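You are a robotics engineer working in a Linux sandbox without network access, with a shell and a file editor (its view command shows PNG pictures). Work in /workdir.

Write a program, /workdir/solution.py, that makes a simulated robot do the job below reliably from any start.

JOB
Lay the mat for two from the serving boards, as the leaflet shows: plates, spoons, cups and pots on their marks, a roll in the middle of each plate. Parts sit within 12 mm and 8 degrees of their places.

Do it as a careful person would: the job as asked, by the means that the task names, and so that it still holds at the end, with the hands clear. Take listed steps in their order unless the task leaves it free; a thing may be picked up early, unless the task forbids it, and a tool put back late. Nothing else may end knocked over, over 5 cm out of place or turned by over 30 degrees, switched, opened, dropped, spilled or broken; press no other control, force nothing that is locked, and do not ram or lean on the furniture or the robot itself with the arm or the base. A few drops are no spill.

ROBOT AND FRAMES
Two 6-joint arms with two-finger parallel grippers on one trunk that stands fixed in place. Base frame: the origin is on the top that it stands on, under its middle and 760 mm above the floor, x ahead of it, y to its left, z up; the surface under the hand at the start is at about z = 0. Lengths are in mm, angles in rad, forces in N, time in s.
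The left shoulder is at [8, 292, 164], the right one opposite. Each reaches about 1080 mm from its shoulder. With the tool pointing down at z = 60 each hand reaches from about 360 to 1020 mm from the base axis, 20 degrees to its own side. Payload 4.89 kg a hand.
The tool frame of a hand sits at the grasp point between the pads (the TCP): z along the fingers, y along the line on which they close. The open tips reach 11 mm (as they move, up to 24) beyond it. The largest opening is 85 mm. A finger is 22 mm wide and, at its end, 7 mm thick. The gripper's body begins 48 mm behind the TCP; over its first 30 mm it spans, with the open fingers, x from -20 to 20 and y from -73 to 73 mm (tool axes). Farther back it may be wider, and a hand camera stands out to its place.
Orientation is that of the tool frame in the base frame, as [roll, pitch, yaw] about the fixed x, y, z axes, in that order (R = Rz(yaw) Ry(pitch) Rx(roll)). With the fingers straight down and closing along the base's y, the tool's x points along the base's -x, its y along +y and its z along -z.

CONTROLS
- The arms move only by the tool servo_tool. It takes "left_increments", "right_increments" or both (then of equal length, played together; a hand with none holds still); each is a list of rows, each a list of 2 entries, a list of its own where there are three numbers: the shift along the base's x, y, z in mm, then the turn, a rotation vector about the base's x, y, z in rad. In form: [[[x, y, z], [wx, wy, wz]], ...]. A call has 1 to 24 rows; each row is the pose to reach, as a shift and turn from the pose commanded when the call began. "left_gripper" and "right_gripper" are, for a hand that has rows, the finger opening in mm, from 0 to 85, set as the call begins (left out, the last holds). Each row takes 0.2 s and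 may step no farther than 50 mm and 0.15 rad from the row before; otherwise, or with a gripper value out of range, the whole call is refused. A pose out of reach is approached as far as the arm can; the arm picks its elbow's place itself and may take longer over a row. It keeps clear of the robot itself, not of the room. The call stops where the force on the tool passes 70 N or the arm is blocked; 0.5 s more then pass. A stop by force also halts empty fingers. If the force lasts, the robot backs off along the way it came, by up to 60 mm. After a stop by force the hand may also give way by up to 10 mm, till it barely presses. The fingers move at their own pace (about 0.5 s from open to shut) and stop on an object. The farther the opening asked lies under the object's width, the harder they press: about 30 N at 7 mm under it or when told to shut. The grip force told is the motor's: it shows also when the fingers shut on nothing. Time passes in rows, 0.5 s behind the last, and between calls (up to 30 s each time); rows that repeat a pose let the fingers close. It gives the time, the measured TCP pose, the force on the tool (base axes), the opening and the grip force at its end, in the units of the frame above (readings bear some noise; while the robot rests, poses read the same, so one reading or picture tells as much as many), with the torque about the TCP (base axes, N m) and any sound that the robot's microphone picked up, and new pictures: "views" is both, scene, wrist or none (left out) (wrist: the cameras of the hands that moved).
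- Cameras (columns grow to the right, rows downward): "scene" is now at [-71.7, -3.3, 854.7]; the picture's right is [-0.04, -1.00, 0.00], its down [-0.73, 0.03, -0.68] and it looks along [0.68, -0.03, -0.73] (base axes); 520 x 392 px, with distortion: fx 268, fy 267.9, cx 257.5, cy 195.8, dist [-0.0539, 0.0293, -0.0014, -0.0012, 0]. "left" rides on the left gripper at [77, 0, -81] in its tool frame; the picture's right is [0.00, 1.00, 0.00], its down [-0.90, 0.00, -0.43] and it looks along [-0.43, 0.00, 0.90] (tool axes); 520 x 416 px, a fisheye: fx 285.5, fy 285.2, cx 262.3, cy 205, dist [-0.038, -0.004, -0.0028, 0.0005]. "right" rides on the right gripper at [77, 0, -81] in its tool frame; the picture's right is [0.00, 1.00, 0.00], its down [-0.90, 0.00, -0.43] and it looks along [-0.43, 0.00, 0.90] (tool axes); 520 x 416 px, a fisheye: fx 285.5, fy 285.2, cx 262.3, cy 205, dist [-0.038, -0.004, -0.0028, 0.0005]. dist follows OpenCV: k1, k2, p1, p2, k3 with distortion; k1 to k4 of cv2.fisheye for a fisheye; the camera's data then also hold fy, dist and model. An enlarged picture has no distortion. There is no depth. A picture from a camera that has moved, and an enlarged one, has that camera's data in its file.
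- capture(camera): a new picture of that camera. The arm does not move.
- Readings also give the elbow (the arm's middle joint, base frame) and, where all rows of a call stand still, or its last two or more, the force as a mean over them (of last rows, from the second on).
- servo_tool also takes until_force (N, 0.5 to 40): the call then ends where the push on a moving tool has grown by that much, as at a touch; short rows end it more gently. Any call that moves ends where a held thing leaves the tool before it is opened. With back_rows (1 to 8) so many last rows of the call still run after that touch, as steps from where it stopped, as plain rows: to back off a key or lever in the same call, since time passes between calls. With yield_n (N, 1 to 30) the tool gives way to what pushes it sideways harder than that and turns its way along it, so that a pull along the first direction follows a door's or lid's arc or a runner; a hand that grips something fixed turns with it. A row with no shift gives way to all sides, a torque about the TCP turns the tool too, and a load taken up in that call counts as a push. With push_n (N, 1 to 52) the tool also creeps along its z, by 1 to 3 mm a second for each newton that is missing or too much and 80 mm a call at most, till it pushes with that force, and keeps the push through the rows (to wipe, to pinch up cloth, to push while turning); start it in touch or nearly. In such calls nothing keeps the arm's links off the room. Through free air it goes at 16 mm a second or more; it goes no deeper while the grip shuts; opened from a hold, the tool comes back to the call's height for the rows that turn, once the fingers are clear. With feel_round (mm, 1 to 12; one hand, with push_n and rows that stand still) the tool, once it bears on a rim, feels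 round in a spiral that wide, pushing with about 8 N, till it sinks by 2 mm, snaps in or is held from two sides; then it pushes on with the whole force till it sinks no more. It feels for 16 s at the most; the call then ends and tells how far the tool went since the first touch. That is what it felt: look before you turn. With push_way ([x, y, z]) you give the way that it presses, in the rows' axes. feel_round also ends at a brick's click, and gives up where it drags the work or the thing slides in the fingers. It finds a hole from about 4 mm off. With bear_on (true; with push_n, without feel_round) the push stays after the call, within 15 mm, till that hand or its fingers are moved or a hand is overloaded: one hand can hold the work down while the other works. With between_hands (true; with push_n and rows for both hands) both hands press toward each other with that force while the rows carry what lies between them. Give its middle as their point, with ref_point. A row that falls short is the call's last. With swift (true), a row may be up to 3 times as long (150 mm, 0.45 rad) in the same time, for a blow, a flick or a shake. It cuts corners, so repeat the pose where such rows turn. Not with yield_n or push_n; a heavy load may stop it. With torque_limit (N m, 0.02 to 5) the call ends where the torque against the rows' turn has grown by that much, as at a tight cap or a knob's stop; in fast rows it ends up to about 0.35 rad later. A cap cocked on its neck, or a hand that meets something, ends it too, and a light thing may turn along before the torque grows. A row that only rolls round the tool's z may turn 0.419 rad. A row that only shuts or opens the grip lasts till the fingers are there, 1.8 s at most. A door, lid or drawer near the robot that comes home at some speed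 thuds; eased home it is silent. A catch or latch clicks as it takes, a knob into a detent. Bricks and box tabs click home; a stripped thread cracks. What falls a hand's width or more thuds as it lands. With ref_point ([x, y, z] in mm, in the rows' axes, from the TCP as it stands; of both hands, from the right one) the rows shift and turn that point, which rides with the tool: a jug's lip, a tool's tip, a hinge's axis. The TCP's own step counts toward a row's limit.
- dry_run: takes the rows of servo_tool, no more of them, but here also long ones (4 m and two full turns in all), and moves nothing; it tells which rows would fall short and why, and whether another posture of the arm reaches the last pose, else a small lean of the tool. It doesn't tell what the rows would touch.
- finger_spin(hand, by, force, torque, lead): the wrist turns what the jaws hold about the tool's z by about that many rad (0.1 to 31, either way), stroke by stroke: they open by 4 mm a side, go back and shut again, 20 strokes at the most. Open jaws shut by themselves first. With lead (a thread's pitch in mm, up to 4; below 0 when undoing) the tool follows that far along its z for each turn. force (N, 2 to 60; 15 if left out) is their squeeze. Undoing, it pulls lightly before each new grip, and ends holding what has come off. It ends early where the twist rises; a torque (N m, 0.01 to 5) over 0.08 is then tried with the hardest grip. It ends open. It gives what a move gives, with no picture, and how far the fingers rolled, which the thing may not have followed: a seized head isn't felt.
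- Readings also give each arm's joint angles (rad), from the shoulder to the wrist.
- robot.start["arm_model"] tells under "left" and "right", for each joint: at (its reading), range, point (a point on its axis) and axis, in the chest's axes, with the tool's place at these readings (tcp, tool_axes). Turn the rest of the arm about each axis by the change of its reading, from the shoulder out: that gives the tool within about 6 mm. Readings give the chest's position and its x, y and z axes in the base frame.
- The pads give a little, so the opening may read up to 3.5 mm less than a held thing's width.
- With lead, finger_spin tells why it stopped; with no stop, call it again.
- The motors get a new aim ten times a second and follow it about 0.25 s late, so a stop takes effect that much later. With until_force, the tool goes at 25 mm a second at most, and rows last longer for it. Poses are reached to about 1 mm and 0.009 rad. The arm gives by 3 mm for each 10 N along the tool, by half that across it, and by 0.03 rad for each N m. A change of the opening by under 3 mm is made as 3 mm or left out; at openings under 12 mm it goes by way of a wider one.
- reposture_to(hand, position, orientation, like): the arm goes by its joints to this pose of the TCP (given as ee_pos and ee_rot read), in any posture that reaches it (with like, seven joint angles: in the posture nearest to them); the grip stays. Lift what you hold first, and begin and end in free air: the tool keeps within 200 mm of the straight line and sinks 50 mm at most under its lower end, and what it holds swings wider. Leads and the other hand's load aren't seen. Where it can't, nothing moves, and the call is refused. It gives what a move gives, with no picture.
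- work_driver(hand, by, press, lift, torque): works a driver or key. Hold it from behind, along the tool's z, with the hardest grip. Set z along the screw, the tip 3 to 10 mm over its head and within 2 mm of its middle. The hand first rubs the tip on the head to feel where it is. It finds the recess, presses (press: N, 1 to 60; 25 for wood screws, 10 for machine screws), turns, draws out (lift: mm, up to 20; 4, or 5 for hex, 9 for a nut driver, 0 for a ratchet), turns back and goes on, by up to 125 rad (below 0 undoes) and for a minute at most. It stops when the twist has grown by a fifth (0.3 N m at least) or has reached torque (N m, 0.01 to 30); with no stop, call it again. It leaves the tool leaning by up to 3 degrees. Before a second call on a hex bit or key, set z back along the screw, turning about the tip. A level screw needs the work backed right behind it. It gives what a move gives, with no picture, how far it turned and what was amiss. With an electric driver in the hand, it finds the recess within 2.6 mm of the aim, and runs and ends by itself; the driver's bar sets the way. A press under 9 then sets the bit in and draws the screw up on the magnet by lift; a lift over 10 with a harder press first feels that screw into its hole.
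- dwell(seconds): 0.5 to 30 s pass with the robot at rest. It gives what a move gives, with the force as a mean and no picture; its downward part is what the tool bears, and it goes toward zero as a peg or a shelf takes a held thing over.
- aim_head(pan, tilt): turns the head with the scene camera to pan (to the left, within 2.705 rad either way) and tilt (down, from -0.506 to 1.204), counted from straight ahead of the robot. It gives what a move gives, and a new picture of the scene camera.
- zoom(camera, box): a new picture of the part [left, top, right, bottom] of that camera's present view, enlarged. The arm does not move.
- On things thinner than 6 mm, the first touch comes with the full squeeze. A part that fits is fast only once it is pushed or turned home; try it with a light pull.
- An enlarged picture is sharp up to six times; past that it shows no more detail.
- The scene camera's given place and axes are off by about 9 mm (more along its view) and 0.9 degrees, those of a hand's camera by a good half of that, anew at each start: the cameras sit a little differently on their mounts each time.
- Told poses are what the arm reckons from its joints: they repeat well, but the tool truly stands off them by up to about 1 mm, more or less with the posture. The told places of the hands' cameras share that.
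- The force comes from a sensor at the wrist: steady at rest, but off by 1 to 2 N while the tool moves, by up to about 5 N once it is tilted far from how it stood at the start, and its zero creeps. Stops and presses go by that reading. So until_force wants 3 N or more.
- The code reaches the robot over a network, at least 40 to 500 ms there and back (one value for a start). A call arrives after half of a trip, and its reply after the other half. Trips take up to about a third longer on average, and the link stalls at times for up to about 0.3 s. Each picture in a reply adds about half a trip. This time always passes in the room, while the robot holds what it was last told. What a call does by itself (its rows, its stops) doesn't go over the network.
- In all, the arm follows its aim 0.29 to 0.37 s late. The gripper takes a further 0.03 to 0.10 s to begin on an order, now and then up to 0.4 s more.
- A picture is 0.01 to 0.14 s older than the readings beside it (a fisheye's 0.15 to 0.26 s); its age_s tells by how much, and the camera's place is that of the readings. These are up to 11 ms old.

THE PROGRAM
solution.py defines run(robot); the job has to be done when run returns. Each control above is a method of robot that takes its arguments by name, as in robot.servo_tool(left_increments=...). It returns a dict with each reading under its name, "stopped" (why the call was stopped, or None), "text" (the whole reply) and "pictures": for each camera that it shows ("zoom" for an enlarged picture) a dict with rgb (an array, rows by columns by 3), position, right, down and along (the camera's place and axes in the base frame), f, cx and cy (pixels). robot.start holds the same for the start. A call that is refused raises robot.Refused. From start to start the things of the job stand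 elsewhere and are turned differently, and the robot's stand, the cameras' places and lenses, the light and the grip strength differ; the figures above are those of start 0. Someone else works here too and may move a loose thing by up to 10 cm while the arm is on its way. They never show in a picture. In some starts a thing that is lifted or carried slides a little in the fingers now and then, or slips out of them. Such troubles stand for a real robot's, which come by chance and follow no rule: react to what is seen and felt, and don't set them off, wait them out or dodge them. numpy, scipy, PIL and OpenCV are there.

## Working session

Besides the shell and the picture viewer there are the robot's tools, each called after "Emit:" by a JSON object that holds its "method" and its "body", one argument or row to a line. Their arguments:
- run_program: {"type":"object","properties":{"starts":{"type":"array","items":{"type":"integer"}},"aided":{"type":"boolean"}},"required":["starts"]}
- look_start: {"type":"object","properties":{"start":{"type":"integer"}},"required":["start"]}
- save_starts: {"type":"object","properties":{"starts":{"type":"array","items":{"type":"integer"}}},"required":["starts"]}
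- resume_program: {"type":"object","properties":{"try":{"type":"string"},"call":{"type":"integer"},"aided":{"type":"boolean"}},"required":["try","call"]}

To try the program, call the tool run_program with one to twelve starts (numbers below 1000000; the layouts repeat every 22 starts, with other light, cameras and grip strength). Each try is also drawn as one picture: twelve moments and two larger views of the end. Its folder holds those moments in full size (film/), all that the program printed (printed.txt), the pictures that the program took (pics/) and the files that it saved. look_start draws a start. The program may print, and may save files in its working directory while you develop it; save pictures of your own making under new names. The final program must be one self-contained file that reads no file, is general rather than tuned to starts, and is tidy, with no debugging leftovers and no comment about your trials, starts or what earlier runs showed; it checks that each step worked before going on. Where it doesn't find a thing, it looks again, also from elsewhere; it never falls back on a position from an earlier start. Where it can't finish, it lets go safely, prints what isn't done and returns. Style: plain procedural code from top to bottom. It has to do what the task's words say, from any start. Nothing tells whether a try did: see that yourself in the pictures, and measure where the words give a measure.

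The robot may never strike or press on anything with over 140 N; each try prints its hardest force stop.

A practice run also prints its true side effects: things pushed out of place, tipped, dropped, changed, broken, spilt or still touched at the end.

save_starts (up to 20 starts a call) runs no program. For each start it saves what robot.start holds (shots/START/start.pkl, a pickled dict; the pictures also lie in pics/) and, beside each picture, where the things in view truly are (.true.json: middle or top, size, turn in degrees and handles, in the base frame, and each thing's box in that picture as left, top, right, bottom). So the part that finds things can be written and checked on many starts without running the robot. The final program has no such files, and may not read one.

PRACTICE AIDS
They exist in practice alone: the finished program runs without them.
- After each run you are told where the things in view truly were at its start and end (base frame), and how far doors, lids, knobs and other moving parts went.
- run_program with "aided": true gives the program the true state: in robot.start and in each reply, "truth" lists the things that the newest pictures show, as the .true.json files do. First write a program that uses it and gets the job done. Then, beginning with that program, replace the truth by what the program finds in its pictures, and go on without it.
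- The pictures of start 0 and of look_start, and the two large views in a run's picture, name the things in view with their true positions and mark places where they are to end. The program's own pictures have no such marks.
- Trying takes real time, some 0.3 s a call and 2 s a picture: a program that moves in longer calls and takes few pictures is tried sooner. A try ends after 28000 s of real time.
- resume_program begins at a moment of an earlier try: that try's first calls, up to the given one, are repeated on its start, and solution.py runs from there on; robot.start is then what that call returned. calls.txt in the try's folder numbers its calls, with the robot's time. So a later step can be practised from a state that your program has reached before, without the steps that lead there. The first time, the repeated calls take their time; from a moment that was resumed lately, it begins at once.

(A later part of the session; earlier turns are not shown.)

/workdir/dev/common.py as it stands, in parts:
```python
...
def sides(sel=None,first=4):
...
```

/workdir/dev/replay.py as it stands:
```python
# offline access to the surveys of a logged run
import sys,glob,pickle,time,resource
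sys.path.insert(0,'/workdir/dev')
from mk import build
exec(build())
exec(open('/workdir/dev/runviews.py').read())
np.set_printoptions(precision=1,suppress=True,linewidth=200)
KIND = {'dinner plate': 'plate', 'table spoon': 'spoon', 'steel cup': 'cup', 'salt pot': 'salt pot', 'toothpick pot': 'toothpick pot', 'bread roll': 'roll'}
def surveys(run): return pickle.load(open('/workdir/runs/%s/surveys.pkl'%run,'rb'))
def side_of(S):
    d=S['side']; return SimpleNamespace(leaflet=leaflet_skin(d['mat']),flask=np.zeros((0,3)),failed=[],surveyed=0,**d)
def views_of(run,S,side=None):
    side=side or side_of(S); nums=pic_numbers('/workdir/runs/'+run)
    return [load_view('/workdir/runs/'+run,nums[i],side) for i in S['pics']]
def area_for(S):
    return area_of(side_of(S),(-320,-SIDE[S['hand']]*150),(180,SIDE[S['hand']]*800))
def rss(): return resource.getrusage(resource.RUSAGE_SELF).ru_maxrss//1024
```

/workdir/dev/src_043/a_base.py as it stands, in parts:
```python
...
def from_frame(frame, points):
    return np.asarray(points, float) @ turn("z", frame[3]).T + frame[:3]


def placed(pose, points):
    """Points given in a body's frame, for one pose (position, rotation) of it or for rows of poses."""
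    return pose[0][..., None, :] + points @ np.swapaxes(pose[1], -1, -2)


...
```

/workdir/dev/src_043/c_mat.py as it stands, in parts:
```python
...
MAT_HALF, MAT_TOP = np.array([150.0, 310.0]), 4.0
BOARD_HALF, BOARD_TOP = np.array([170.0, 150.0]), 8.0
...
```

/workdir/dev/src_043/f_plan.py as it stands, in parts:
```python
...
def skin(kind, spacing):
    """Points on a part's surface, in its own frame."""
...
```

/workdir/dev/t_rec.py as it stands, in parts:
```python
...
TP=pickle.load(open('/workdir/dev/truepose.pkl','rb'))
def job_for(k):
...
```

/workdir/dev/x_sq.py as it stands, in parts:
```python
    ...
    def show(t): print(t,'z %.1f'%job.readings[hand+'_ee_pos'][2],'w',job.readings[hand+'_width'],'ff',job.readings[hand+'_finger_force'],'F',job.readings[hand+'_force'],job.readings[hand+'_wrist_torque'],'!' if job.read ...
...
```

```bash
cd /workdir && cat src/b_views.py src/c_mat.py src/e_find.py
```

```text
# ---------------------------------------------------------------- pictures

# Tints, as the logarithms of red / green and green / blue under white light.
STEEL, CRUST, GREEN = (0.0, 0.03), (0.28, 0.68), (-0.72, 0.57)
WOOD, MAT_RED, FLASK_ORANGE = (0.13, 0.28), (0.70, 0.08), (0.45, 0.56)


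def make_view(picture, pose, opening, side):
    """A hand camera's picture with its corrected camera, its tints and edges, and where it sees freely."""
    view = SimpleNamespace(
        told=(np.array(picture["position"], float), np.array([picture[k] for k in ("right", "down", "along")])),
        focal=np.array([picture["f"], picture.get("fy", picture["f"])]),
        middle=np.array([picture["cx"], picture["cy"]]),
        fisheye=picture["dist"] if picture.get("model") == "fisheye" else None)
    correct(view, side.correction)
    view.logs = np.log(cv2.GaussianBlur(picture["rgb"].astype(np.float32), (0, 0), 1.0) + 12)
    view.tint = -np.diff(view.logs, axis=2) - side.white
    view.free = np.zeros(view.logs.shape[:2], np.float32)
    view.free[3:-3, 3:-3] = 1
    for ball in hand_balls(opening):
        centre = pose[0] + pose[1] @ ball[:3]
        if ball[2] > -60:
            size = view.focal[0] * (ball[3] + 3) / ((centre - view.place) @ view.axes[2])
            cv2.circle(view.free, project(view, centre).astype(int).tolist(), int(size), 0, -1)
    leaflet = side.leaflet[(side.leaflet - view.place) @ view.axes[2] > 30]
    if view.fisheye is None and len(leaflet) > 2:
        cv2.fillConvexPoly(view.free, cv2.convexHull(project(view, leaflet).astype(np.int32)), 0)
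    sharp = edge_field(view.logs, 0.012) * view.free[..., None]
    view.edges = (cv2.GaussianBlur(sharp, (0, 0), 2.5), sharp)
    return view


def take_view(job, hand, wide=False):
    if wide:
        picture = job.robot.capture(camera=hand)["pictures"][hand]
    else:
        picture = job.robot.zoom(camera=hand, box=[122, 30, 402, 290])["pictures"]["zoom"]
    return make_view(picture, hand_pose(job, hand), job.readings[hand + "_width"], job.sides[hand])


def edge_field(image, faint):
    """Cosine and sine of twice the direction across the edges, scaled to at most 1 on an edge's crest."""
    across, down = cv2.Sobel(image, -1, 1, 0) / 8, cv2.Sobel(image, -1, 0, 1) / 8
    slope = np.sqrt((across ** 2 + down ** 2).sum(2)) + 1e-6
    scale = slope * (cv2.dilate(slope, np.ones((5, 5))) + faint)
    return np.dstack([(across ** 2 - down ** 2).sum(2) / scale, (2 * across * down).sum(2) / scale])


def edge_pattern(steps):
    """What the edge field shows on lines that run along these pixel steps."""
    across, down = unit(steps).T
    return np.stack([down ** 2 - across ** 2, -2 * across * down], 1)


def correct(view, correction):
    """Shift (mm) and turn (mrad) the told camera in its own axes."""
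    view.place = view.told[0] + correction[:3] @ view.told[1]
    view.axes = Rotation.from_rotvec(correction[3:] / 1000).as_matrix().T @ view.told[1]


def project(view, points):
    local = (points - view.place) @ view.axes.T
    flat = local[..., :2] / np.maximum(local[..., 2:], 1e-3)
    if view.fisheye is not None:
        radius = length(flat)[..., None] + 1e-9
        angle = np.arctan(radius)
        flat = flat / radius * angle * np.polyval([*view.fisheye[::-1], 1], angle ** 2)
    return np.clip(flat * view.focal + view.middle, -9999, 9999)


def sample(image, pixels):
    """The image's values at pixel positions; zero outside."""
    grid = pixels.reshape(-1, pixels.shape[-2], 2).astype(np.float32)
    return cv2.remap(image, grid, None, cv2.INTER_LINEAR).reshape(pixels.shape[:-1] + image.shape[2:])


def level_grid(low, high, cell, height):
    xs, ys = np.meshgrid(np.arange(low[0], high[0], cell), np.arange(low[1], high[1], cell), indexing="ij")
    return np.dstack([xs, ys, np.full(xs.shape, float(height))])


def tint_match(tint, wanted):
    """1 for the wanted tint, falling to 0 for others."""
    return np.exp(-((tint - wanted) ** 2).sum(-1) / (2 * (0.09 + 0.13 * length(np.array(wanted))) ** 2))


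def tint_map(views, grid, wanted):
    """How well the tint at each point of a grid matches, over the views that see it."""
    total, weight = 0.0, 0.01
    for view in views:
        pixels = project(view, grid)
        free = sample(view.free, pixels)
        total, weight = total + free * tint_match(sample(view.tint, pixels), wanted), weight + free
    return total / weight


def change_map(views, earlier, grid):
    """How much the pictures differ at each point of a grid from earlier ones of the same stations, up to 1."""
    total, weight = 0.0, 0.3
    for pair in zip(views, earlier):
        (new, old), (seen, seen_before) = ([sample(getattr(view, layer), project(view, grid)) for view in pair]
                                           for layer in ("logs", "free"))
        free = seen * seen_before > 0.9
        if free.any():
            change = length(new - old - np.median((new - old)[free], 0))
            total, weight = total + free * np.clip(change / 0.25 - 0.3, 0, 1), weight + free
    return cv2.GaussianBlur(np.float32(total / weight + np.zeros(grid.shape[:2])), (0, 0), 2.0)


# ---------------------------------------------------------------- the mat and the boards

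MAT_HALF, MAT_TOP = np.array([150.0, 310.0]), 4.0
BOARD_HALF, BOARD_TOP = np.array([170.0, 150.0]), 8.0
TABLE_AREA = (300, -1000), (1200, 1000)
# The print, from the mat's middle: ovals as (x, y, half length, half width).
PRINTED_OVALS = [(25.5, -182, 117, 117), (25.5, -182, 70, 70), (25.5, 118, 117, 117), (25.5, 118, 70, 70),
                 (-108.7, -36.4, 31, 31), (-108.7, 264, 31, 31), (-118.7, 39.6, 22, 22), (-118.6, -277.3, 22, 22),
                 (-20.5, -36.3, 29.2, 21.9), (-20.5, 264.2, 29.2, 21.9)]


def printed_lines():
    """Points on the mat's printed lines and the directions across them."""
    points, across = [], []
    for x, y, a, b in PRINTED_OVALS:
        ring = heading(np.linspace(0, 2 * np.pi, 48, endpoint=False))
        points.append(ring * [a, b, 0] + [x, y, 0])
        across.append(ring)
    for axis, side in product((0, 1), (-1, 1)):
        out, along = np.eye(3)[axis], np.eye(3)[1 - axis]
        points.append(side * (MAT_HALF[axis] - 2.5) * out + np.linspace(-0.93, 0.93, 48)[:, None] * along * MAT_HALF[1 - axis])
        across.append(np.tile(out, (48, 1)))
    return np.concatenate(points), np.concatenate(across)


def spot_sheet(views, tint, half, top, area):
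    """The rough frame of the rectangle of this tint and half size that fits best in the area, or None."""
    grid = level_grid(*area, 4, top)
    tinted = tint_map(views, grid, tint)
    reach = 4 * int(length(half) / 4 + 8)
    patch = level_grid((-reach, -reach), (reach + 1, reach + 1), 4, 0)
    best, frame = 0.12, None
    for yaw in np.linspace(-0.6, 0.6, 41):
        beyond = (np.abs(patch @ turn("z", yaw))[..., :2] - half).max(2)
        shape = (beyond < 0) - 2.0 * ((beyond > 0) & (beyond < 16))
        fit = cv2.filter2D(tinted, -1, shape / (beyond < 0).sum(), borderType=cv2.BORDER_CONSTANT)
        if fit.max() > best:
            best, frame = fit.max(), np.r_[grid.reshape(-1, 3)[fit.argmax()], yaw]
    return frame


def fit_print(views, frame, correction=None):
    """Fit the mat's frame, and the camera's correction if one is given, to the printed lines.

    Gives both, and the share of the lines in view that were found where the fit puts them.
    """
    points, across = printed_lines()
    values = np.r_[frame[[0, 1, 3]], [] if correction is None else correction]

    def pixels_of(values, shifts):
        mat = np.array([values[0], values[1], MAT_TOP, values[2]])
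        for view in views:
            if correction is not None:
                correct(view, values[3:])
            yield project(view, from_frame(mat, points[:, None] + shifts[:, None] * across[:, None]))

    def misfits(values):
        parts = [((pixels[rows, 0] - seen) * normal).sum(1)
                 for pixels, (rows, seen, normal) in zip(pixels_of(values, np.zeros(1)), found)]
        return np.concatenate(parts + [values[3:] / 10])

    for reach in (18, 14, 9, 5, 3, 3):
        found, in_view = [], 0
        for view, pixels in zip(views, pixels_of(values, np.arange(-reach - 4, reach + 4.1, 0.25))):
            light, clear = sample(view.logs, pixels)[..., 1], sample(view.free, pixels).min(1) > 0.99
            ridge = light[:, 16:-16] - np.maximum(light[:, :-32], light[:, 32:])
            peak = np.where(ridge >= 0.7 * ridge.max(1, keepdims=True), light[:, 16:-16], 0).argmax(1) + 16
            rows = np.flatnonzero(clear & (ridge.max(1) > 0.15))
            along = project(view, from_frame(np.array([values[0], values[1], MAT_TOP, values[2]]),
                                             points[rows] + np.cross(UP, across[rows]))) - pixels[rows, pixels.shape[1] // 2]
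            found.append((rows, pixels[rows, peak[rows]], unit(along[:, ::-1] * [1, -1])))
            in_view += clear.sum()
        fit = least_squares(misfits, values, loss="cauchy", f_scale=reach / 4, x_scale="jac")
        values = fit.x
    share = (np.abs(misfits(values)) < 1.5).sum() / max(in_view, 200)
    return np.array([values[0], values[1], MAT_TOP, values[2]]), values[3:], share


def ground(side, points):
    """The height of the board, the mat or the table under the points."""
    if side.board is None:
        return np.full(points.shape[:-1], BOARD_TOP)
    on_mat, on_board = ((np.abs(into_frame(frame, points)[..., :2]) < half + 3).all(-1)
                        for frame, half in ((side.mat, MAT_HALF), (side.board, BOARD_HALF)))
    return np.maximum(on_mat * MAT_TOP, on_board * BOARD_TOP)


# ---------------------------------------------------------------- the parts and how they look

def ring(radius, z, count=40):
    """A closed loop around the z axis."""
    return heading(np.linspace(0, 2 * np.pi, count + 1)) * radius + z * UP


def evenly(line, spacing):
    """Points at even distances along a line."""
    marks = np.r_[0, np.cumsum(length(np.diff(line, axis=0)))]
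    at = np.linspace(0, marks[-1], int(marks[-1] / spacing) + 2)
    return np.stack([np.interp(at, marks, column) for column in line.T], 1)


def spots(*rings):
    return np.concatenate([ring(radius, z, 6)[1:] for radius, z in rings])


def rounded_box(a, b, z):
    loop = ring(1, 0)
    return (loop / np.cbrt((np.abs(loop) ** 3).sum(1, keepdims=True)) * [a, b, 0]) @ turn("z", -0.03) + z * UP


SECTORS = 8
LYING = turn("y", np.pi / 2)
BOWL = np.array([60.0, 0.0, 0.0])
HANDLE_EDGE = np.array([(-86, 1, -5), (-80, 4, -4), (-68, 5.8, -2), (-48, 6.5, 1), (-25, 5.7, 4), (0, 4.1, 6), (28, 3, 7)])
ROLL_GROOVE = np.array([(-16, -14, 17), (-8, -15, 17), (0, -14, 17), (7, -9, 17), (11, -5, 17)])

# Each part in its own frame (origin in its middle, z up): half its height, the loops that span its
# hull, the edges that show on top, spots of known tint, and the height of its plainest outline.
PARTS = {
    "plate": SimpleNamespace(
        size=(115, 115, 13.5), hull=[], level=11, tint=STEEL, spots=spots((60, -11), (102, 11)), foot=ring(70, -13.5),
        edges=[ring(114.3, 12), ring(90.5, 8), ring(73, -8), ring(46.5, -10.5)]),
    "spoon": SimpleNamespace(
        size=(87, 20, 8.5), hull=[], level=4, tint=STEEL, foot=np.array([(60, 0, -8.5), (-85, 0, -8.5)]),
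        spots=np.r_[spots((8, 3), (14, 3)) + BOWL, HANDLE_EDGE[2:] * [1, 0, 1]],
        edges=[ring(1, 4) * [26.5, 20.3, 1] + BOWL, HANDLE_EDGE[1:], HANDLE_EDGE[1:] * [1, -1, 1],
               np.r_[HANDLE_EDGE[2::-1], HANDLE_EDGE[:3] * [1, -1, 1]]]),
    "cup": SimpleNamespace(
        size=(27.5, 27.5, 36), hull=[ring(27.3, 35.5), ring(23.5, -34)], level=35, tint=STEEL, spots=spots((7, 29), (16, 29)),
        edges=[ring(26.3, 35)]),
    "salt pot": SimpleNamespace(
        size=(18, 18, 37), hull=[ring(11, 37), ring(17.3, 31), ring(18, 10), ring(18, -36)], level=32, tint=STEEL,
        spots=spots((5, 35), (12, 33)), edges=[ring(17.3, 32)]),
    "toothpick pot": SimpleNamespace(
        size=(18, 18, 37), hull=[ring(17.5, 37), ring(18, 20), ring(17, -36)], level=35, tint=GREEN,
        spots=spots((5, 29), (12, 29)), edges=[ring(17.2, 37)]),
    "roll": SimpleNamespace(
        size=(35.5, 27, 20.5), level=-3, tint=CRUST, spots=spots((8, 5), (20, 0)) * [1.35, 1, 1], edges=[],
        hull=[rounded_box(*size) for size in ((32, 21.5, -20), (32.5, 24, -14), (34.7, 26.9, -5), (33.7, 26.6, 4),
                                              (28.5, 23.5, 12), (16, 14, 18))]),
}


def is_lying(pose):
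    return pose[1][2, 2] < 0.7


def outline(kind, pose, view):
    """Where edges should show (in the part's frame), their pattern, and weights for groups of them.

    The part's plainest line makes one group for each sector, and each further line one more.
    """
    part, (pos, rot) = PARTS[kind], pose
    lines = list(part.edges)
    if part.hull:
        body = np.concatenate(part.hull)
        corners = cv2.convexHull(project(view, pos + body @ rot.T).astype(np.float32), returnPoints=False)[:, 0]
        hull = body[np.r_[corners, corners[0]]]
        lines = [hull] if is_lying(pose) else lines + [hull]
    lines = [evenly(line, 12 if kind == "plate" else 3) for line in lines]
    steps = np.concatenate([np.diff(project(view, pos + line @ rot.T), axis=0) for line in lines])
    points = np.concatenate([(line[1:] + line[:-1]) / 2 for line in lines])
    number = np.concatenate([np.full(len(line) - 1, i) for i, line in enumerate(lines)])
    out = ((points - lines[0].mean(0)) / (np.ptp(lines[0], axis=0) + 1)) @ rot.T
    group = np.where(number > 0, SECTORS - 1 + number, np.arctan2(out[:, 1], out[:, 0]) // (2 * np.pi / SECTORS) % SECTORS)
    groups = np.arange(SECTORS + len(lines) - 1)[:, None] == group
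    return points, edge_pattern(steps), groups / np.maximum(groups.sum(1, keepdims=True), 1)


def verdict(groups, tint, floor):
    """One score from the agreement of each group of edges and of the tint."""
    logs = np.log(np.maximum(groups, floor))
    rest = logs[SECTORS:] if len(logs) > SECTORS else logs
    return np.exp(0.65 * logs[:SECTORS].mean(0) + 0.35 * rest.mean(0)) * (0.15 + 0.85 * tint ** 2)


def match(views, kind, pose, positions, rotations, sharp=True):
    """How well the pictures agree with each of many poses near `pose`, from 0 to about 1."""
    part, sums, counts = PARTS[kind], 0.02, 0.15
    for view in views:
        if (pose[0] - view.place) @ view.axes[2] < 40:
            continue
        points, pattern, groups = outline(kind, pose, view)
        seen, spots_seen = (sample(view.free, project(view, pose[0] + p @ pose[1].T)) for p in (points, part.spots))
        if seen.mean() < 0.15:
            continue
        field, tints = (sample(image, project(view, positions[:, None] + p @ rotations.transpose(0, 2, 1)))
                        for image, p in ((view.edges[sharp], points), (view.tint, part.spots)))
        edges = (field * pattern).sum(2)
        if sharp:
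            edges = 1.4 * edges ** 3 / (length(field) + 1e-6)
        sums = sums + np.vstack([groups * seen @ edges.T, tint_match(tints, part.tint) @ spots_seen])
        counts = counts + np.r_[groups @ seen, spots_seen.sum()][:, None]
    if np.isscalar(sums):
        return np.zeros(len(positions))
    means = sums / counts
    return verdict(means[:-1], means[-1], 0.02 if sharp else 0.05) * at_rest(kind, positions, rotations)


def lowest(kind, positions, rotations):
    """The height of the part's lowest point."""
    part = PARTS[kind]
    return positions[..., 2] + (rotations[..., 2, :] @ np.concatenate(part.hull or part.edges + [part.foot]).T).min(-1)


def at_rest(kind, positions, rotations):
    """1 for poses in which a part rests flat on the table, the mat or a board; less for others."""
    gap = np.maximum(np.abs(lowest(kind, positions, rotations) - 4) - 4, 0)
    tilt = np.arccos(np.clip(rotations[..., 2, 2], -1, 1))
    return (0.7 + 0.3 * np.exp(-(gap / 6) ** 2)) * (0.8 + 0.2 * np.exp(-(wrap(tilt, np.pi / 2) / 0.3) ** 2))


def refine(views, kind, poses, spread):
    """Climb from each pose to the best one nearby, dropping the weaker ones on the way.

    `spread` is the first width of the search along and about x, y and z.
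    """
    random = np.random.default_rng(0)
    tries = [SimpleNamespace(kind=kind, pose=pose, cloud=np.diag(np.square(spread))) for pose in poses]
    for stage, keep in enumerate((40, 20, 12, 8, 6, 4, 3, 2, 2, 2, 2, 1)):
        for this in tries:
            steps = random.multivariate_normal(np.zeros(6), this.cloud, 160, method="eigh")
            rotations = Rotation.from_rotvec(steps[:, 3:]).as_matrix() @ this.pose[1]
            scores = match(views, kind, this.pose, this.pose[0] + steps[:, :3], rotations, stage > 2)
            best = steps[np.argsort(-scores)[:20]]
            this.pose = this.pose[0] + best[:, :3].mean(0), Rotation.from_rotvec(best[:, 3:].mean(0)).as_matrix() @ this.pose[1]
            this.cloud, this.score = 0.25 * this.cloud + 0.75 * best.T @ best / len(best), scores.max()
        tries = sorted(tries, key=lambda this: -this.score)[:keep]
    return tries[0]


def likely_poses(views, kind, area, height, rotations, count, earlier=()):
    """The best poses from a search over the whole area, in the pictures laid flat at the outline's height.

    With earlier views, places that have changed since come first.
    """
    part, cell = PARTS[kind], 2.0
    lift = part.level * rotations[0][2, 2]
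    grid = level_grid(*area, cell, height + lift)
    layers, weight = np.zeros(grid.shape, np.float32), np.zeros(grid.shape[:2], np.float32)
    for view in views:
        pixels = project(view, grid)
        free = cv2.erode(sample(view.free, pixels), np.ones((3, 3)))
        found = np.dstack([edge_field(sample(view.logs, pixels), 0.025), tint_match(sample(view.tint, pixels), part.tint)])
        layers, weight = layers + found * free[..., None], weight + free
    layers = cv2.GaussianBlur(layers / (weight[..., None] + 0.3), (0, 0), 1.0)
    if earlier:
        layers[..., 2] *= change_map(views, earlier, grid)
    above = SimpleNamespace(place=1e4 * UP, axes=np.array([[0, 1, 0], [1, 0, 0], [0, 0, -1]]), focal=1e4 / cell,
                            middle=0, fisheye=None)
    margin = 64
    layers = np.stack([np.pad(layer, margin) for layer in cv2.split(layers)])

    def moved(points):
        for column, row in np.rint(project(above, points)).astype(int) + margin:
            yield layers[:, row:row + grid.shape[0], column:column + grid.shape[1]]

    peaks = []
    for rot in rotations:
        points, pattern, groups = outline(kind, (np.zeros(3), rot), above)
        edges = np.full((len(groups),) + weight.shape, 0.1, np.float32)
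        for layer, group, (a, b) in zip(moved(points @ rot.T), groups.argmax(0), pattern * groups.max(0)[:, None]):
            edges[group] += cv2.addWeighted(layer[0], a, layer[1], b, 0)
        score = verdict(edges, sum(layer[2] for layer in moved(part.spots @ rot.T)) / len(part.spots), 0.1)
        tops = np.flatnonzero(score == cv2.dilate(score, np.ones((9, 9))))
        tops = tops[np.argsort(-score.flat[tops])[:5 * count]]
        peaks += [(score.flat[i], grid.reshape(-1, 3)[i] - lift * UP, rot) for i in tops]
    poses, places = [], np.zeros((0, 3))
    for _, pos, rot in sorted(peaks, key=lambda peak: -peak[0]):
        if len(poses) < count and (length(places - pos) < 25).sum() < 4:
            poses, places = poses + [(pos, rot)], np.vstack([places, pos])
    return poses


def swung_spoons(views, pose):
    """The best poses of a spoon that is swung about its bowl, which shows more plainly than its handle."""
    bowl, found = compose(pose, (BOWL, np.eye(3)))[0], []
    for yaw in np.arange(0, 2 * np.pi, 0.15):
        rotations = turn("z", yaw + np.linspace(-0.075, 0.075, 15))
        rotations = (rotations[:, None] @ turn("y", np.array([0, 0.05, -0.05, 0.12, -0.12]))).reshape(-1, 3, 3)
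        positions = bowl - rotations @ BOWL
        scores = match(views, "spoon", (positions[35], rotations[35]), positions, rotations)
        found.append((scores.max(), (positions[scores.argmax()], rotations[scores.argmax()])))
    return [pose for _, pose in sorted(found, key=lambda entry: -entry[0])[:4]]


def fallen_poses(views, kind, area, count, earlier=()):
    """Likely poses of a part that has fallen: it may lie on its side or on its back, or lean on something."""
    size = PARTS[kind].size
    rotations = turn("z", np.arange(0, 2 * np.pi, 6 / max(size)))
    rotations = {"plate": rotations[:1], "spoon": rotations, "roll": rotations}.get(kind, rotations @ LYING)
    poses = likely_poses(views, kind, area, min(size) + 5, rotations, count, earlier)
    flips = (0,) if kind in ("plate", "roll") else (0, np.pi)
    return [(pos + 11 * abs(lean) * UP, rot @ turn("x", flip) @ turn("y", lean * 19 / max(size)))
            for (pos, rot), flip, lean in product(poses, flips, (0, -1, 1) if earlier else (0,))]


def find(views, kind, area, last, taken, earlier):
    """The part's pose and its score, or None.

    Unless it shows where and as it last did, it is sought all over the area but for the places taken;
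    on a second look or a poor match also as a fallen thing, first where the scene has changed.
    """
    size, yaws = PARTS[kind].size, {"spoon": np.arange(0, 2 * np.pi, 0.1), "roll": np.arange(0, np.pi, 0.25)}
    lean, spin = {"plate": (0.01, 0), "spoon": (0.02, 0.05), "roll": (0.05, 0.12)}.get(kind, (0.06, 0.04))
    best = SimpleNamespace(pose=None, score=0.0, trust=1.0)

    def attempt(poses, spread, lean=lean, spin=spin, trust=1.0):
        poses = [pose for pose in poses if all(length((pose[0] - other)[:2]) > 28 for other in taken)]
        if poses:
            found = refine(views, kind, poses, (spread, spread, 3, lean, lean, spin))
            if found.score * trust > best.score and all(length((found.pose[0] - other)[:2]) > 28 for other in taken):
                best.pose, best.score, best.trust = found.pose, found.score * trust, trust

    if last:
        attempt([last.pose], 2)
        if best.score > max(0.22, 0.8 * last.score) and length(best.pose[0] - last.pose[0]) < 4:
            return best
    attempt(likely_poses(views, kind, area, size[2] + 6, turn("z", yaws.get(kind, np.zeros(1))), 24), 3)
    if best.pose and kind == "spoon":
        attempt(swung_spoons(views, best.pose), 1.5, spin=0.015)
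    if earlier and (best.score < 0.25 or len(views) > 10):
        attempt(fallen_poses(views, kind, area, 20, earlier), 4, 4 / max(size), 3 / max(size))
    if best.score < 0.25:
        attempt(fallen_poses(views, kind, area, 50), 6, 2 / max(size), 2 / max(size), trust=0.8)
    if best.pose:
        attempt([(best.pose[0] + shift, best.pose[1]) for shift in ring(5, 0, 4)], 2, lean=0.05, trust=best.trust)
    return best if best.score > 0.165 else None


def straightened(side, views, kind, pose):
    """The pose without the slight tilt that comes of noise; a roll's knot tells which way round it is."""
    pos, rot = pose
    tilt = np.arccos(np.clip(rot[2, 2], -1, 1))
    if kind not in ("spoon", "roll") and is_lying(pose):
        return pos, turn("z", yaw_of(rot[:, 2])) @ turn("y", tilt if abs(tilt - np.pi / 2) > 0.2 else np.pi / 2)
    if tilt < (0.25 if kind == "roll" else 0.12 if kind == "spoon" else 0.09):
        rot = turn("z", yaw_of(rot[:, 0]))
    if kind == "roll":
        light = [sum(sample(view.logs, project(view, placed((pos, way), ROLL_GROOVE)))[:, 1].sum() for view in views
                     if sample(view.free, project(view, placed((pos, rot), ring(20, 17)))).min() > 0.9)
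                 for way in (rot, rot @ turn("z", np.pi))]
        return pos, rot if light[0] <= light[1] else rot @ turn("z", np.pi)
    if kind == "plate":
        under = ground(side, pos + ring(30, 0)) + PARTS[kind].size[2]
        if np.ptp(under) == 0 and abs(under[0] - pos[2]) < 6:
            pos = np.r_[pos[:2], under[0]]
    return pos, rot
```

```bash
cd /workdir && cat dev/t_rec.py dev/t_plan.py dev/x_drop.py dev/x_collect.py dev/log.py dev/mk.py dev/ed.py; ls dev runs | head -150
```

```text
# can the planner recover each dropped part (true pose), with the other parts where they would be at that stage?
import sys
src=open('/workdir/dev/t_drop.py').read().split("if __name__")[0]; exec(src)
TP=pickle.load(open('/workdir/dev/truepose.pkl','rb'))
def job_for(k):
    run,i,kind=k; SS=surveys(run); hand=SS[i]['hand']; key=(hand,kind)
    job=SimpleNamespace(parts={},laid=set(),tries=dict.fromkeys(MARKS,0),sides={S['hand']:side_of(S) for S in SS[:2]})
    first={**SS[0]['parts'],**SS[1]['parts']}; order=list(MARKS)
    pose=TP[k]
    if kind!='roll': pose=straightened(job.sides[hand],[],kind,pose)
    job.parts[key]=pose; mine=cKDTree(placed(pose,skin(kind,4)))
    for o in order:
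        if o==key: continue
        p=mark_pose(job,o) if order.index(o)<order.index(key) else first.get(o)
        if o[1]=='plate': p=([np.array(t['centre']) for t in SS[i]['truth'] if t['name']=='dinner plate' and length((np.array(t['centre'])-p[0])[:2])<30]+[p[0]])[0]*[1,1,0]+17.5*UP,p[1]
        if p is not None and (o[1]=='plate' or mine.query(placed(p,skin(o[1],4)))[0].min()>3): job.parts[o]=p
    job.tries={o:3*(order.index(o)<order.index(key)) for o in MARKS}
    return job,key
def work2(k):
    job,key=job_for(k); t0=time.process_time(); p=job.parts[key]
    s='%-7s %-5s %-8s %s tilt %3.0f:'%(k[0][9:],key[0],key[1][:8],(p[0]-[0,job.sides[key[0]].mat[1]+40,0]).astype(int),np.degrees(np.arccos(p[1][2,2])))
    for n in range(6):
        if on_mark(job,key): break
        plan=next_move(job,key)
        if plan is None: s+=' NOPLAN'; break
        job.parts[plan.key]=plan.goal
        s+=' %s%s(%.0f)'%('' if plan.key==key else plan.key[1]+'-','mark' if on_mark(job,plan.key) else 'lie' if is_lying(plan.goal) else 'park',plan.cost)
    return on_mark(job,key),s+' %.0fs'%(time.process_time()-t0)
if __name__=='__main__':
    ks=sorted([k for k in TP if k[2] in sys.argv[1].split(',') and TP[k][1][2,2]>-0.5],key=lambda k:k[2])
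    with Pool(2) as p: res=p.map(work2,ks,1)
    for ok,s in res:
        if not ok or not os.environ.get('Q'): print('   ' if ok else 'BAD',s)
    print(sum(not ok for ok,_ in res),'bad of',len(res))
exec(open('/workdir/dev/simjob.py').read())
for s in [int(a) for a in sys.argv[1:]] or LAY:
    job=make_job(s); print('== start',s,len(job.parts))
    for n in range(25):
        waiting = [key for key in MARKS if not on_mark(job, key) and job.tries[key] < MOST_TRIES and (key[1] != "roll" or on_mark(job, (key[0], "plate")))]
        if not waiting: break
        key=waiting[0]; job.tries[key]+=1
        t0=time.time(); plan=next_move(job,key)
        if plan is None: print('  NO PLAN',key); job.tries[key]=99; continue
        tool=compose(plan.start,plan.grip); tool2=compose(plan.goal,plan.grip)
        job.parts[plan.key]=plan.goal
        print('  %-5s %-13s'%plan.key,'' if on_mark(job,plan.key) else 'PARK','cost %.0f'%plan.cost,plan.start[0].round(),'->',plan.goal[0].round(),'z',tool[1][:,2],tool2[1][:,2],'lift %.0f'%(plan.path[0][0,2]-tool[0][2]),'%.1fs'%(time.time()-t0))


# ---- development: let parts fall on purpose, to collect the states they end in
_follow = follow
_DROP = SimpleNamespace(plan=None, rng=None)
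def follow(job, hand, path, step=40.0, opening=None):
    if _DROP.plan is None or path is not _DROP.plan.path:
        return _follow(job, hand, path, step, opening)
    kind = _DROP.plan.key[1]; _DROP.plan = None; rng = _DROP.rng
    n = int(len(path[0]) * rng.uniform(0.2, 0.9)) + 1
    _follow(job, hand, (path[0][:n], path[1][:n]), step)
    pos, rot = hand_pose(job, hand)
    tip = 0 if kind == "plate" else rng.uniform(0, 0.3)
    _follow(job, hand, chain((pos + [0, 0, rng.uniform(0, 15)], Rotation.from_rotvec(heading(np.array(rng.uniform(0, 7))) * tip).as_matrix() @ rot)), step)
    _log("DROP", hand, kind, pos, "tip %.2f" % tip)
    set_fingers(job, hand, FINGERS[kind][0])
    raise Trouble(f"the {kind} was dropped")
_carry_out2 = carry_out
def carry_out(job, plan):
    _DROP.plan = plan if want_drop(job, plan) else None
    _carry_out2(job, plan)
_run2 = run
def run(robot):
    _DROP.rng = np.random.default_rng(int(robot.start["pictures"]["scene"]["rgb"].astype(int).sum()) + SEED)
    _run2(robot)
print = _log
SEED = 0
def want_drop(job, plan):
    return plan.key[1] != "plate" and plan.key == _DROP.key
def lay_the_mat(job):
    for hand in SIDE:
        calibrate(job, hand)
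    _DROP.key = None
    for key in MARKS:
        for _ in range(3):
            plan = next_move(job, key) if key in job.parts else None
            if plan is None:
                break
            _DROP.key = key
            try:
                carry_out(job, plan)
                job.parts[plan.key] = plan.goal
            except Trouble as e:
                if "dropped" in str(e):
                    job.parts[key] = (np.array([2000.0, 0, 0]), np.eye(3))
                    break
                survey(job, key[0])
            else:
                if plan.key == key:
                    break
    for hand in SIDE:
        views = []
        for shift in ((0, 0, 0, 0), (40, -90, 20, 0.6), (-40, 70, 30, -0.5)):
            views += tour(job, hand, np.add(STATIONS, shift))
        side = job.sides[hand]
        _SURVEYS.append(dict(hand=hand, pics=[v.number for v in views], side=dict(mat=side.mat, correction=side.correction, white=side.white, board=side.board), parts=dict(job.parts), truth=list({(t["name"], tuple(t["centre"])): t for t in _SEEN[-400:]}.values()), final=True))
        _SEEN.clear()
        _pk.dump(_SURVEYS, open("surveys.pkl", "wb"))


# ---- development logging
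import pickle as _pk, time as _time
np.set_printoptions(precision=1, suppress=True, linewidth=200)
_LOG = open("log.txt", "w")
_TRUTH = {}
_KIND = {'dinner plate': 'plate', 'table spoon': 'spoon', 'steel cup': 'cup', 'salt pot': 'salt pot', 'toothpick pot': 'toothpick pot', 'bread roll': 'roll'}
_N = [0]
_SEEN = []
def _log(*a):
    _LOG.write(" ".join(["[%d]" % _N[0]] + [str(x) for x in a]) + "\n"); _LOG.flush()
class _Robot:
    def __init__(self, r):
        self.r = r; self.start = r.start; self.Refused = r.Refused
    def __getattr__(self, name):
        f = getattr(self.r, name)
        def g(**k):
            _N[0] += 1
            out = f(**k)
            if out.get("truth"):
                _SEEN.extend(out["truth"])
            if name == "servo_tool":
                h = "left" if "left_increments" in k else "right"
                if out["stopped"] or "until_force" in k or (h + "_gripper" in k and len(k[h + "_increments"]) == 4) or "sound" in out["text"].lower() or np.linalg.norm(out[h + "_force"]) > 4:
                    _log("    servo", h[0], len(k[h + "_increments"]), "uf", k.get("until_force"), "pos", np.array(out[h + "_ee_pos"]), "F", np.array(out[h + "_force"]), "w", out[h + "_width"], "ff", out[h + "_finger_force"], "|", (out["stopped"] or "")[:70], [l for l in out["text"].splitlines() if "sound" in l.lower()])
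            return out
        return g
_locate, _carry_out, _run, _set_fingers, _fit_print, _refine, _find, _holds = locate, carry_out, run, set_fingers, fit_print, refine, find, holds
_LAST = [None]
def refine(*a):
    r = _refine(*a); _LAST[0] = r if _LAST[0] is None or r.score > _LAST[0].score else _LAST[0]
    return r
_SC = {}
def find(views, kind, *a):
    _LAST[0] = None
    r = _find(views, kind, *a); _SC[kind] = r.score if r else _LAST[0] and _LAST[0].score
    return r
def fit_print(*a):
    r = _fit_print(*a); _log("  print", r[0] * [1, 1, 1, 1000], r[1], "%.2f" % r[2]); return r
def locate(job, hand, views):
    t0 = _time.process_time()
    _locate(job, hand, views)
    side = job.sides[hand]; _T = list({(t["name"], tuple(t["centre"])): t for t in _SEEN}.values())
    _log("  locate", hand, "%.1fs" % (_time.process_time() - t0), "clock", job.readings["clock"], "board", side.board, "flask", len(side.flask))
    for key in MARKS:
        if key[0] != hand: continue
        if key not in job.parts:
            _log("     MISSING", key, _SC.get(key[1])); continue
        p, r = job.parts[key]
        T = [t for t in _SEEN if _KIND.get(t["name"]) == key[1] and t["centre"][0] > 450]
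        T = [t for t in T if np.hypot(*(np.array(t["centre"]) - p)[:2]) < 60]
        e = ""
        if T:
            t = T[-1]; e = "err %s yaw %.1f tilt %d" % (p - t["centre"], wrap(np.degrees(yaw_of(r[:, 0])) - t["yaw"], 360) if key[1] in ("spoon", "roll") else 0, t["tilt"])
        _log("     %-13s" % key[1], p, "yaw %.1f tilt %.0f sc %.2f" % (np.degrees(yaw_of(r[:, 0])), np.degrees(np.arccos(min(r[2, 2], 1))), _SC[key[1]] or 0), "ON" if on_mark(job, key) else "  ", e)
    _SEEN.clear()
    _SURVEYS.append(dict(hand=hand, pics=[v.number for v in views], side=dict(mat=side.mat, correction=side.correction, white=side.white, board=side.board), parts=dict(job.parts), truth=_T))
    _pk.dump(_SURVEYS, open("surveys.pkl", "wb"))
def carry_out(job, plan):
    t = compose(plan.start, plan.grip); u = compose(plan.goal, plan.grip)
    _log("MOVE", plan.key, "cost %.0f" % plan.cost, plan.start[0], "->", plan.goal[0], "tool", t[0], (t[1][:, 2] * 10), u[0], u[1][:, 2] * 10, "lift %.0f" % (plan.path[0][0, 2] - t[0][2]))
    try:
        _carry_out(job, plan)
    except Trouble as e:
        _log("TROUBLE", e); raise
_SURVEYS = []
_P = [0]
_take_view = take_view
def take_view(*a, **k):
    v = _take_view(*a, **k); _P[0] += 1; v.number = _P[0]; return v
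_still = still_there
def still_there(job, key):
    _LAST[0] = None
    r = _still(job, key); _log("    close look", r, _LAST[0].pose[0] - job.parts[key][0], "%.2f" % _LAST[0].score); return r
def holds(job, h):
    r = _holds(job, h)
    if not r: _log("    holds", r, job.readings[h + "_width"], job.readings[h + "_finger_force"], np.array(job.readings[h + "_force"]), np.array(job.readings[h + "_wrist_torque"]) * 100)
    return r
def run(robot):
    _run(_Robot(robot))
import glob,sys
def build(extra=()):
    return ''.join(open(f).read() for f in sorted(glob.glob('/workdir/src/*.py'))+list(extra))
if __name__=='__main__':
    open('/workdir/solution.py','w').write(build(sys.argv[1:]))
def sub(f,a,b):
    f='/workdir/'+f; s=open(f).read(); assert s.count(a)==1,(f,a[:60],s.count(a)); open(f,'w').write(s.replace(a,b))
def between(f,a,b,new):
    f='/workdir/'+f; s=open(f).read(); assert s.count(a)==1,(f,a,s.count(a)); i=s.index(a); j=s.index(b,i+1) if b else len(s); open(f,'w').write(s[:i]+new+s[j:])
dev:
cal.pkl
common.py
crop.py
draw.py
ed.py
found.pkl
layouts.pkl
layouts.py
lg.sh
log.py
mk.py
quick.py
replay.py
rolls.sh
rolltop.npy
runviews.py
sheet.py
simjob.py
slides.py
src_043
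t_cal.py
t_chg.py
t_cov.py
t_cp.py
t_dbg.py
t_dim.py
t_drop.py
t_find.py
t_knot.py
t_lie.py
t_loc.py
t_marg.py
t_mem.py
t_plan.py
t_rank.py
t_rec.py
t_roll.py
t_sep.py
t_sp.py
t_true.py
t_v.py
truepose.pkl
x_arg.txt
x_collect.py
x_drop.py
x_lift.py
x_roll.py
x_slide.py
x_sq.py

runs:
004_start2
005_start0
006_start12
007_start12
008_start8
009_start12
010_start12
011_start12
012_start12
013_start10
013_start17
014_start24
014_start27
014_start29
014_start32
014_start33
014_start39
014_start42
014_start43
015_start0
016_start10
016_start11
016_start12
016_start17
016_start2
016_start20
017_start10
017_start17
017_start2
018_start10
019_start13
019_start17
019_start2
019_start5
019_start6
019_start7
019_start8
019_start9
020_start8
021_start7
022_start10
022_start13
022_start17
022_start7
023_start50
023_start58
023_start59
023_start60
023_start62
023_start63
023_start65
023_start70
024_start70
025_start70
026_start70
027_start50
027_start70
028_start70
029_start70
030_start70
031_start13
031_start50
031_start58
031_start60
031_start7
031_start70
032_start13
033_start71
033_start72
033_start73
033_start74
033_start75
033_start76
033_start77
033_start78
033_start79
033_start80
033_start81
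033_start82
034_start81
035_start72
036_start72
037_start81
038_start81
039_start81
040_start72
041_start13
042_start81
043_start58
043_start70
043_start72
043_start83
043_start84
043_start85
043_start87
043_start88
043_start90
043_start92
```

```bash
cd /workdir && python dev/mk.py && cp -r src dev/src_050pre && cat dev/t_drop.py | head -60 && time Q=1 OMP_NUM_THREADS=1 timeout 560 python dev/t_rec.py "cup,salt pot,toothpick pot,spoon,roll"
```

```text
# find the dropped parts offline and compare with the truth:  t_drop.py [kinds,...] [runs glob]
import sys,os
exec(open('/workdir/dev/replay.py').read())
from multiprocessing import Pool
cv2.setNumThreads(1)
def cases(pattern):
    out=[]
    for d in sorted(sum((glob.glob('/workdir/runs/'+p) for p in pattern.split(',')),[])):
        run=os.path.basename(d); SS=surveys(run)
        for i,S in enumerate(SS):
            if S.get('final'): out.append((run,i))
    return out
def truths(run,i):
    SS=surveys(run); T={}
    for S in [s for s in SS if s.get('final')]:
        for t in S['truth']:
            if t['name'] in KIND and t['centre'][0]>350 and abs(t['centre'][1]-S['side']['mat'][1])<800:
                T[(t['name'],tuple(np.round(np.array(t['centre'])/8)))]=t
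    res={}
    for kind in PARTS:
        L=sorted([t for t in T.values() if KIND[t['name']]==kind],key=lambda t:t['centre'][1])
        if L: res[kind]=L[0] if SS[i]['hand']=='right' else L[-1]
    return res
def work(a):
    run,i,kinds,n=a; S=surveys(run)[i]; S['pics']=S['pics'][:n]; side=side_of(S); views=views_of(run,S,side); T=truths(run,i); out=[]
    E=dict(surveys(run)[S['hand']=='left']); E['pics']=E['pics'][1:8]; earlier=views_of(run,E,side)
    for hand,kind in MARKS:
        if hand!=S['hand'] or kind not in kinds or kind not in T: continue
        t=T[kind]; t0=time.process_time()
        old=E['parts'].get((hand,kind),(np.zeros(3),))[0]
        globals()['change_map']=lambda v,e,g: np.float32(0.03+0.9*((length((g-t['centre'])[...,:2])<(90 if kind=='spoon' else 48))|(length((g-old)[...,:2])<55)))
        best=[0,None]; r0=refine
        def rf(*a):
            r=r0(*a)
            if r.score>best[0]: best[:]=r.score,r.pose
            return r
        globals()['refine']=rf
        taken=[np.array(x['centre']) for x in S['truth'] if x['name'] in KIND and length(np.array(x['centre'])-t['centre'])>12 and (KIND[x['name']]==kind or PARTS[kind].hull and PARTS[KIND[x['name']]].hull)]
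        f=find(views,kind,area_for(S),None,taken,earlier)
        globals()['refine']=r0
        pose=straightened(side,views,kind,f.pose) if f else best[1]
        e=pose[0]-t['centre']; tilt=np.degrees(np.arccos(np.clip(pose[1][2,2],-1,1)))
        bad=not f or length(e)>5 or abs(tilt-t['tilt'])>12
        out.append(('%-3s %s %d %-5s %-8s true %s tilt %3d | %s sc %.2f err %s tilt %.0f  %.0fs'%('BAD' if bad else '',run[9:],i,hand,kind[:8],np.array(t['centre'],int),t['tilt'],'ok  ' if f else 'NONE',f.score if f else best[0],e,tilt,time.process_time()-t0),(run,i,kind,pose if f else None)))
    return out
if __name__=='__main__':
    kinds=sys.argv[1].split(',') if len(sys.argv)>1 else ['spoon','cup','salt pot','toothpick pot','roll']
    jobs=[(r,i,kinds,int(os.environ.get('N',14))) for r,i in cases(sys.argv[2] if len(sys.argv)>2 else '047_*,048_*')]
    with Pool(2) as p: res=sum(p.map(work,jobs,1),[])
    for line,_ in sorted(res,key=lambda r:r[1][2]):
        if line.startswith('BAD') or not os.environ.get('Q'): print(line)
    print(sum(l.startswith('BAD') for l,_ in res),'bad of',len(res))
    old=pickle.load(open('/workdir/dev/found.pkl','rb')) if os.path.exists('/workdir/dev/found.pkl') else {}
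    old.update({r[:3]:r[3] for _,r in res}); pickle.dump(old,open('/workdir/dev/found.pkl','wb'))
BAD 6       right cup      [651  32  29] tilt  90: NOPLAN 2s
BAD 11      right cup      [ 756 -260   31] tilt  90: NOPLAN 2s
BAD 12      right cup      [ 644 -115   28] tilt  90: NOPLAN 2s
BAD 7       right cup      [ 764 -165   39] tilt  63: NOPLAN 2s
BAD 7       left  cup      [594 198  28] tilt  90: NOPLAN 2s
BAD 9       right cup      [ 801 -179   30] tilt  90: NOPLAN 2s
BAD 11      right roll     [ 819 -298   46] tilt  34: NOPLAN 1s
BAD 10      right salt pot [ 670 -305   20] tilt  90: NOPLAN 2s
BAD 11      right salt pot [ 773 -372   28] tilt  90: NOPLAN 2s
BAD 13      right salt pot [ 554 -290   17] tilt  90: NOPLAN 2s
BAD 6       right spoon    [ 767 -201   24] tilt   9: NOPLAN 1s
BAD 10      right spoon    [777 -81  11] tilt nan: NOPLAN 1s
BAD 11      right spoon    [ 703 -260   24] tilt  10: NOPLAN 1s
BAD 14      right spoon    [ 717 -304   28] tilt  15: NOPLAN 1s
BAD 7       right spoon    [784 -67  10] tilt   0: NOPLAN 1s
BAD 8       right spoon    [ 789 -108   11] tilt   0: NOPLAN 1s
BAD 9       left  spoon    [790 235  13] tilt nan: NOPLAN 1s
BAD 6       left  toothpic [384 224  17] tilt  90: NOPLAN 2s
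BAD 10      left  toothpic [680 182  21] tilt  90: NOPLAN 2s
BAD 12      left  toothpic [811 225  21] tilt  90: NOPLAN 2s
BAD 13      left  toothpic [634  97  38] tilt  57: NOPLAN 1s
21 bad of 66/workdir/dev/t_rec.py:21: RuntimeWarning: invalid value encountered in arccos
  s='%-7s %-5s %-8s %s tilt %3.0f:'%(k[0][9:],key[0],key[1][:8],(p[0]-[0,job.sides[key[0]].mat[1]+40,0]).astype(int),np.degrees(np.arccos(p[1][2,2])))
/workdir/dev/t_rec.py:21: RuntimeWarning: invalid value encountered in arccos
  s='%-7s %-5s %-8s %s tilt %3.0f:'%(k[0][9:],key[0],key[1][:8],(p[0]-[0,job.sides[key[0]].mat[1]+40,0]).astype(int),np.degrees(np.arccos(p[1][2,2])))

real	0m38.708s
user	1m15.257s
sys	0m0.446s
```

```bash
cd /workdir && cat > dev/t_show.py <<'E'
import sys
src=open('/workdir/dev/t_rec.py').read().split("if __name__")[0].replace("src=open","src2=open").replace("exec(src)","exec(src2)"); exec(src)
def tile(job,key,title,plan=None):
    c=job.parts[key][0]; im=np.full((300,300,3),255,np.uint8)
    def px(p): return np.c_[150-(p[:,1]-c[1]),150-(p[:,0]-c[0])].astype(int)
    side=job.sides[key[0]]
    for fr,h in((side.mat,MAT_HALF),(side.board,BOARD_HALF)):
        if fr is not None: cv2.polylines(im,[px(from_frame(fr,[(a*h[0],b*h[1],0) for a,b in((1,1),(1,-1),(-1,-1),(-1,1))]))],True,(0,160,0),1)
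    for q in px(side.leaflet[side.leaflet[:,2]<60]): cv2.circle(im,q.tolist(),1,(200,200,0),-1)
    for k,p in sorted(job.parts.items(),key=lambda e:e[0]==key):
        for q in px(placed(p,skin(k[1],5))): cv2.circle(im,q.tolist(),1,(0,0,255) if k==key else (150,150,150),-1)
    cv2.putText(im,title,(2,12),0,0.42,(0,0,0),1)
    return im
if __name__=='__main__':
    want=[('6','right','cup'),('11','right','cup'),('12','right','cup'),('7','right','cup'),('7','left','cup'),('9','right','cup'),('11','right','roll'),('10','right','salt pot'),('11','right','salt pot'),('13','right','salt pot')]+[(s,'right','spoon') for s in '6 10 11 14 7 8'.split()]+[('9','left','spoon')]+[(s,'left','toothpick pot') for s in '10 12 13'.split()]
    T=[]
    for s,h,kind in want:
        k=[k for k in TP if k[0][9:]==s and k[2]==kind and surveys(k[0])[k[1]]['hand']==h][0]
        job,key=job_for(k); p=job.parts[key]
        T.append(tile(job,key,'%s %s %s z%.0f t%.0f'%(s,h,kind,p[0][2],np.degrees(np.arccos(min(p[1][2,2],1))))))
    cv2.imwrite('/workdir/v/show.png',np.vstack([np.hstack(T[i:i+5]) for i in range(0,20,5)]))
E
OMP_NUM_THREADS=1 python dev/t_show.py
```

```text
Traceback (most recent call last):
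  File "/workdir/dev/t_show.py", line 2, in <module>
    src=open('/workdir/dev/t_rec.py').read().split("if __name__")[0].replace("src=open","src2=open").replace("exec(src)","exec(src2)"); exec(src)
                                                                                                                                        ~~~~^^^^^
  File "<string>", line 3
    src2=open('/workdir/dev/t_drop.py').read().split("
                                                     ^
SyntaxError: unterminated string literal (detected at line 3)
```

View /workdir/v/show.png

```text
The path /workdir/v/show.png does not exist. Please provide a valid path.
```

```bash
cd /workdir && python - <<'E'
s=open('dev/t_show.py').read().split('\n')
s[1]="_t=open('/workdir/dev/t_rec.py').read(); exec(_t[:_t.rindex('if __name__')])"
open('dev/t_show.py','w').write('\n'.join(s))
E
OMP_NUM_THREADS=1 python dev/t_show.py
```

```text
(no output)
```

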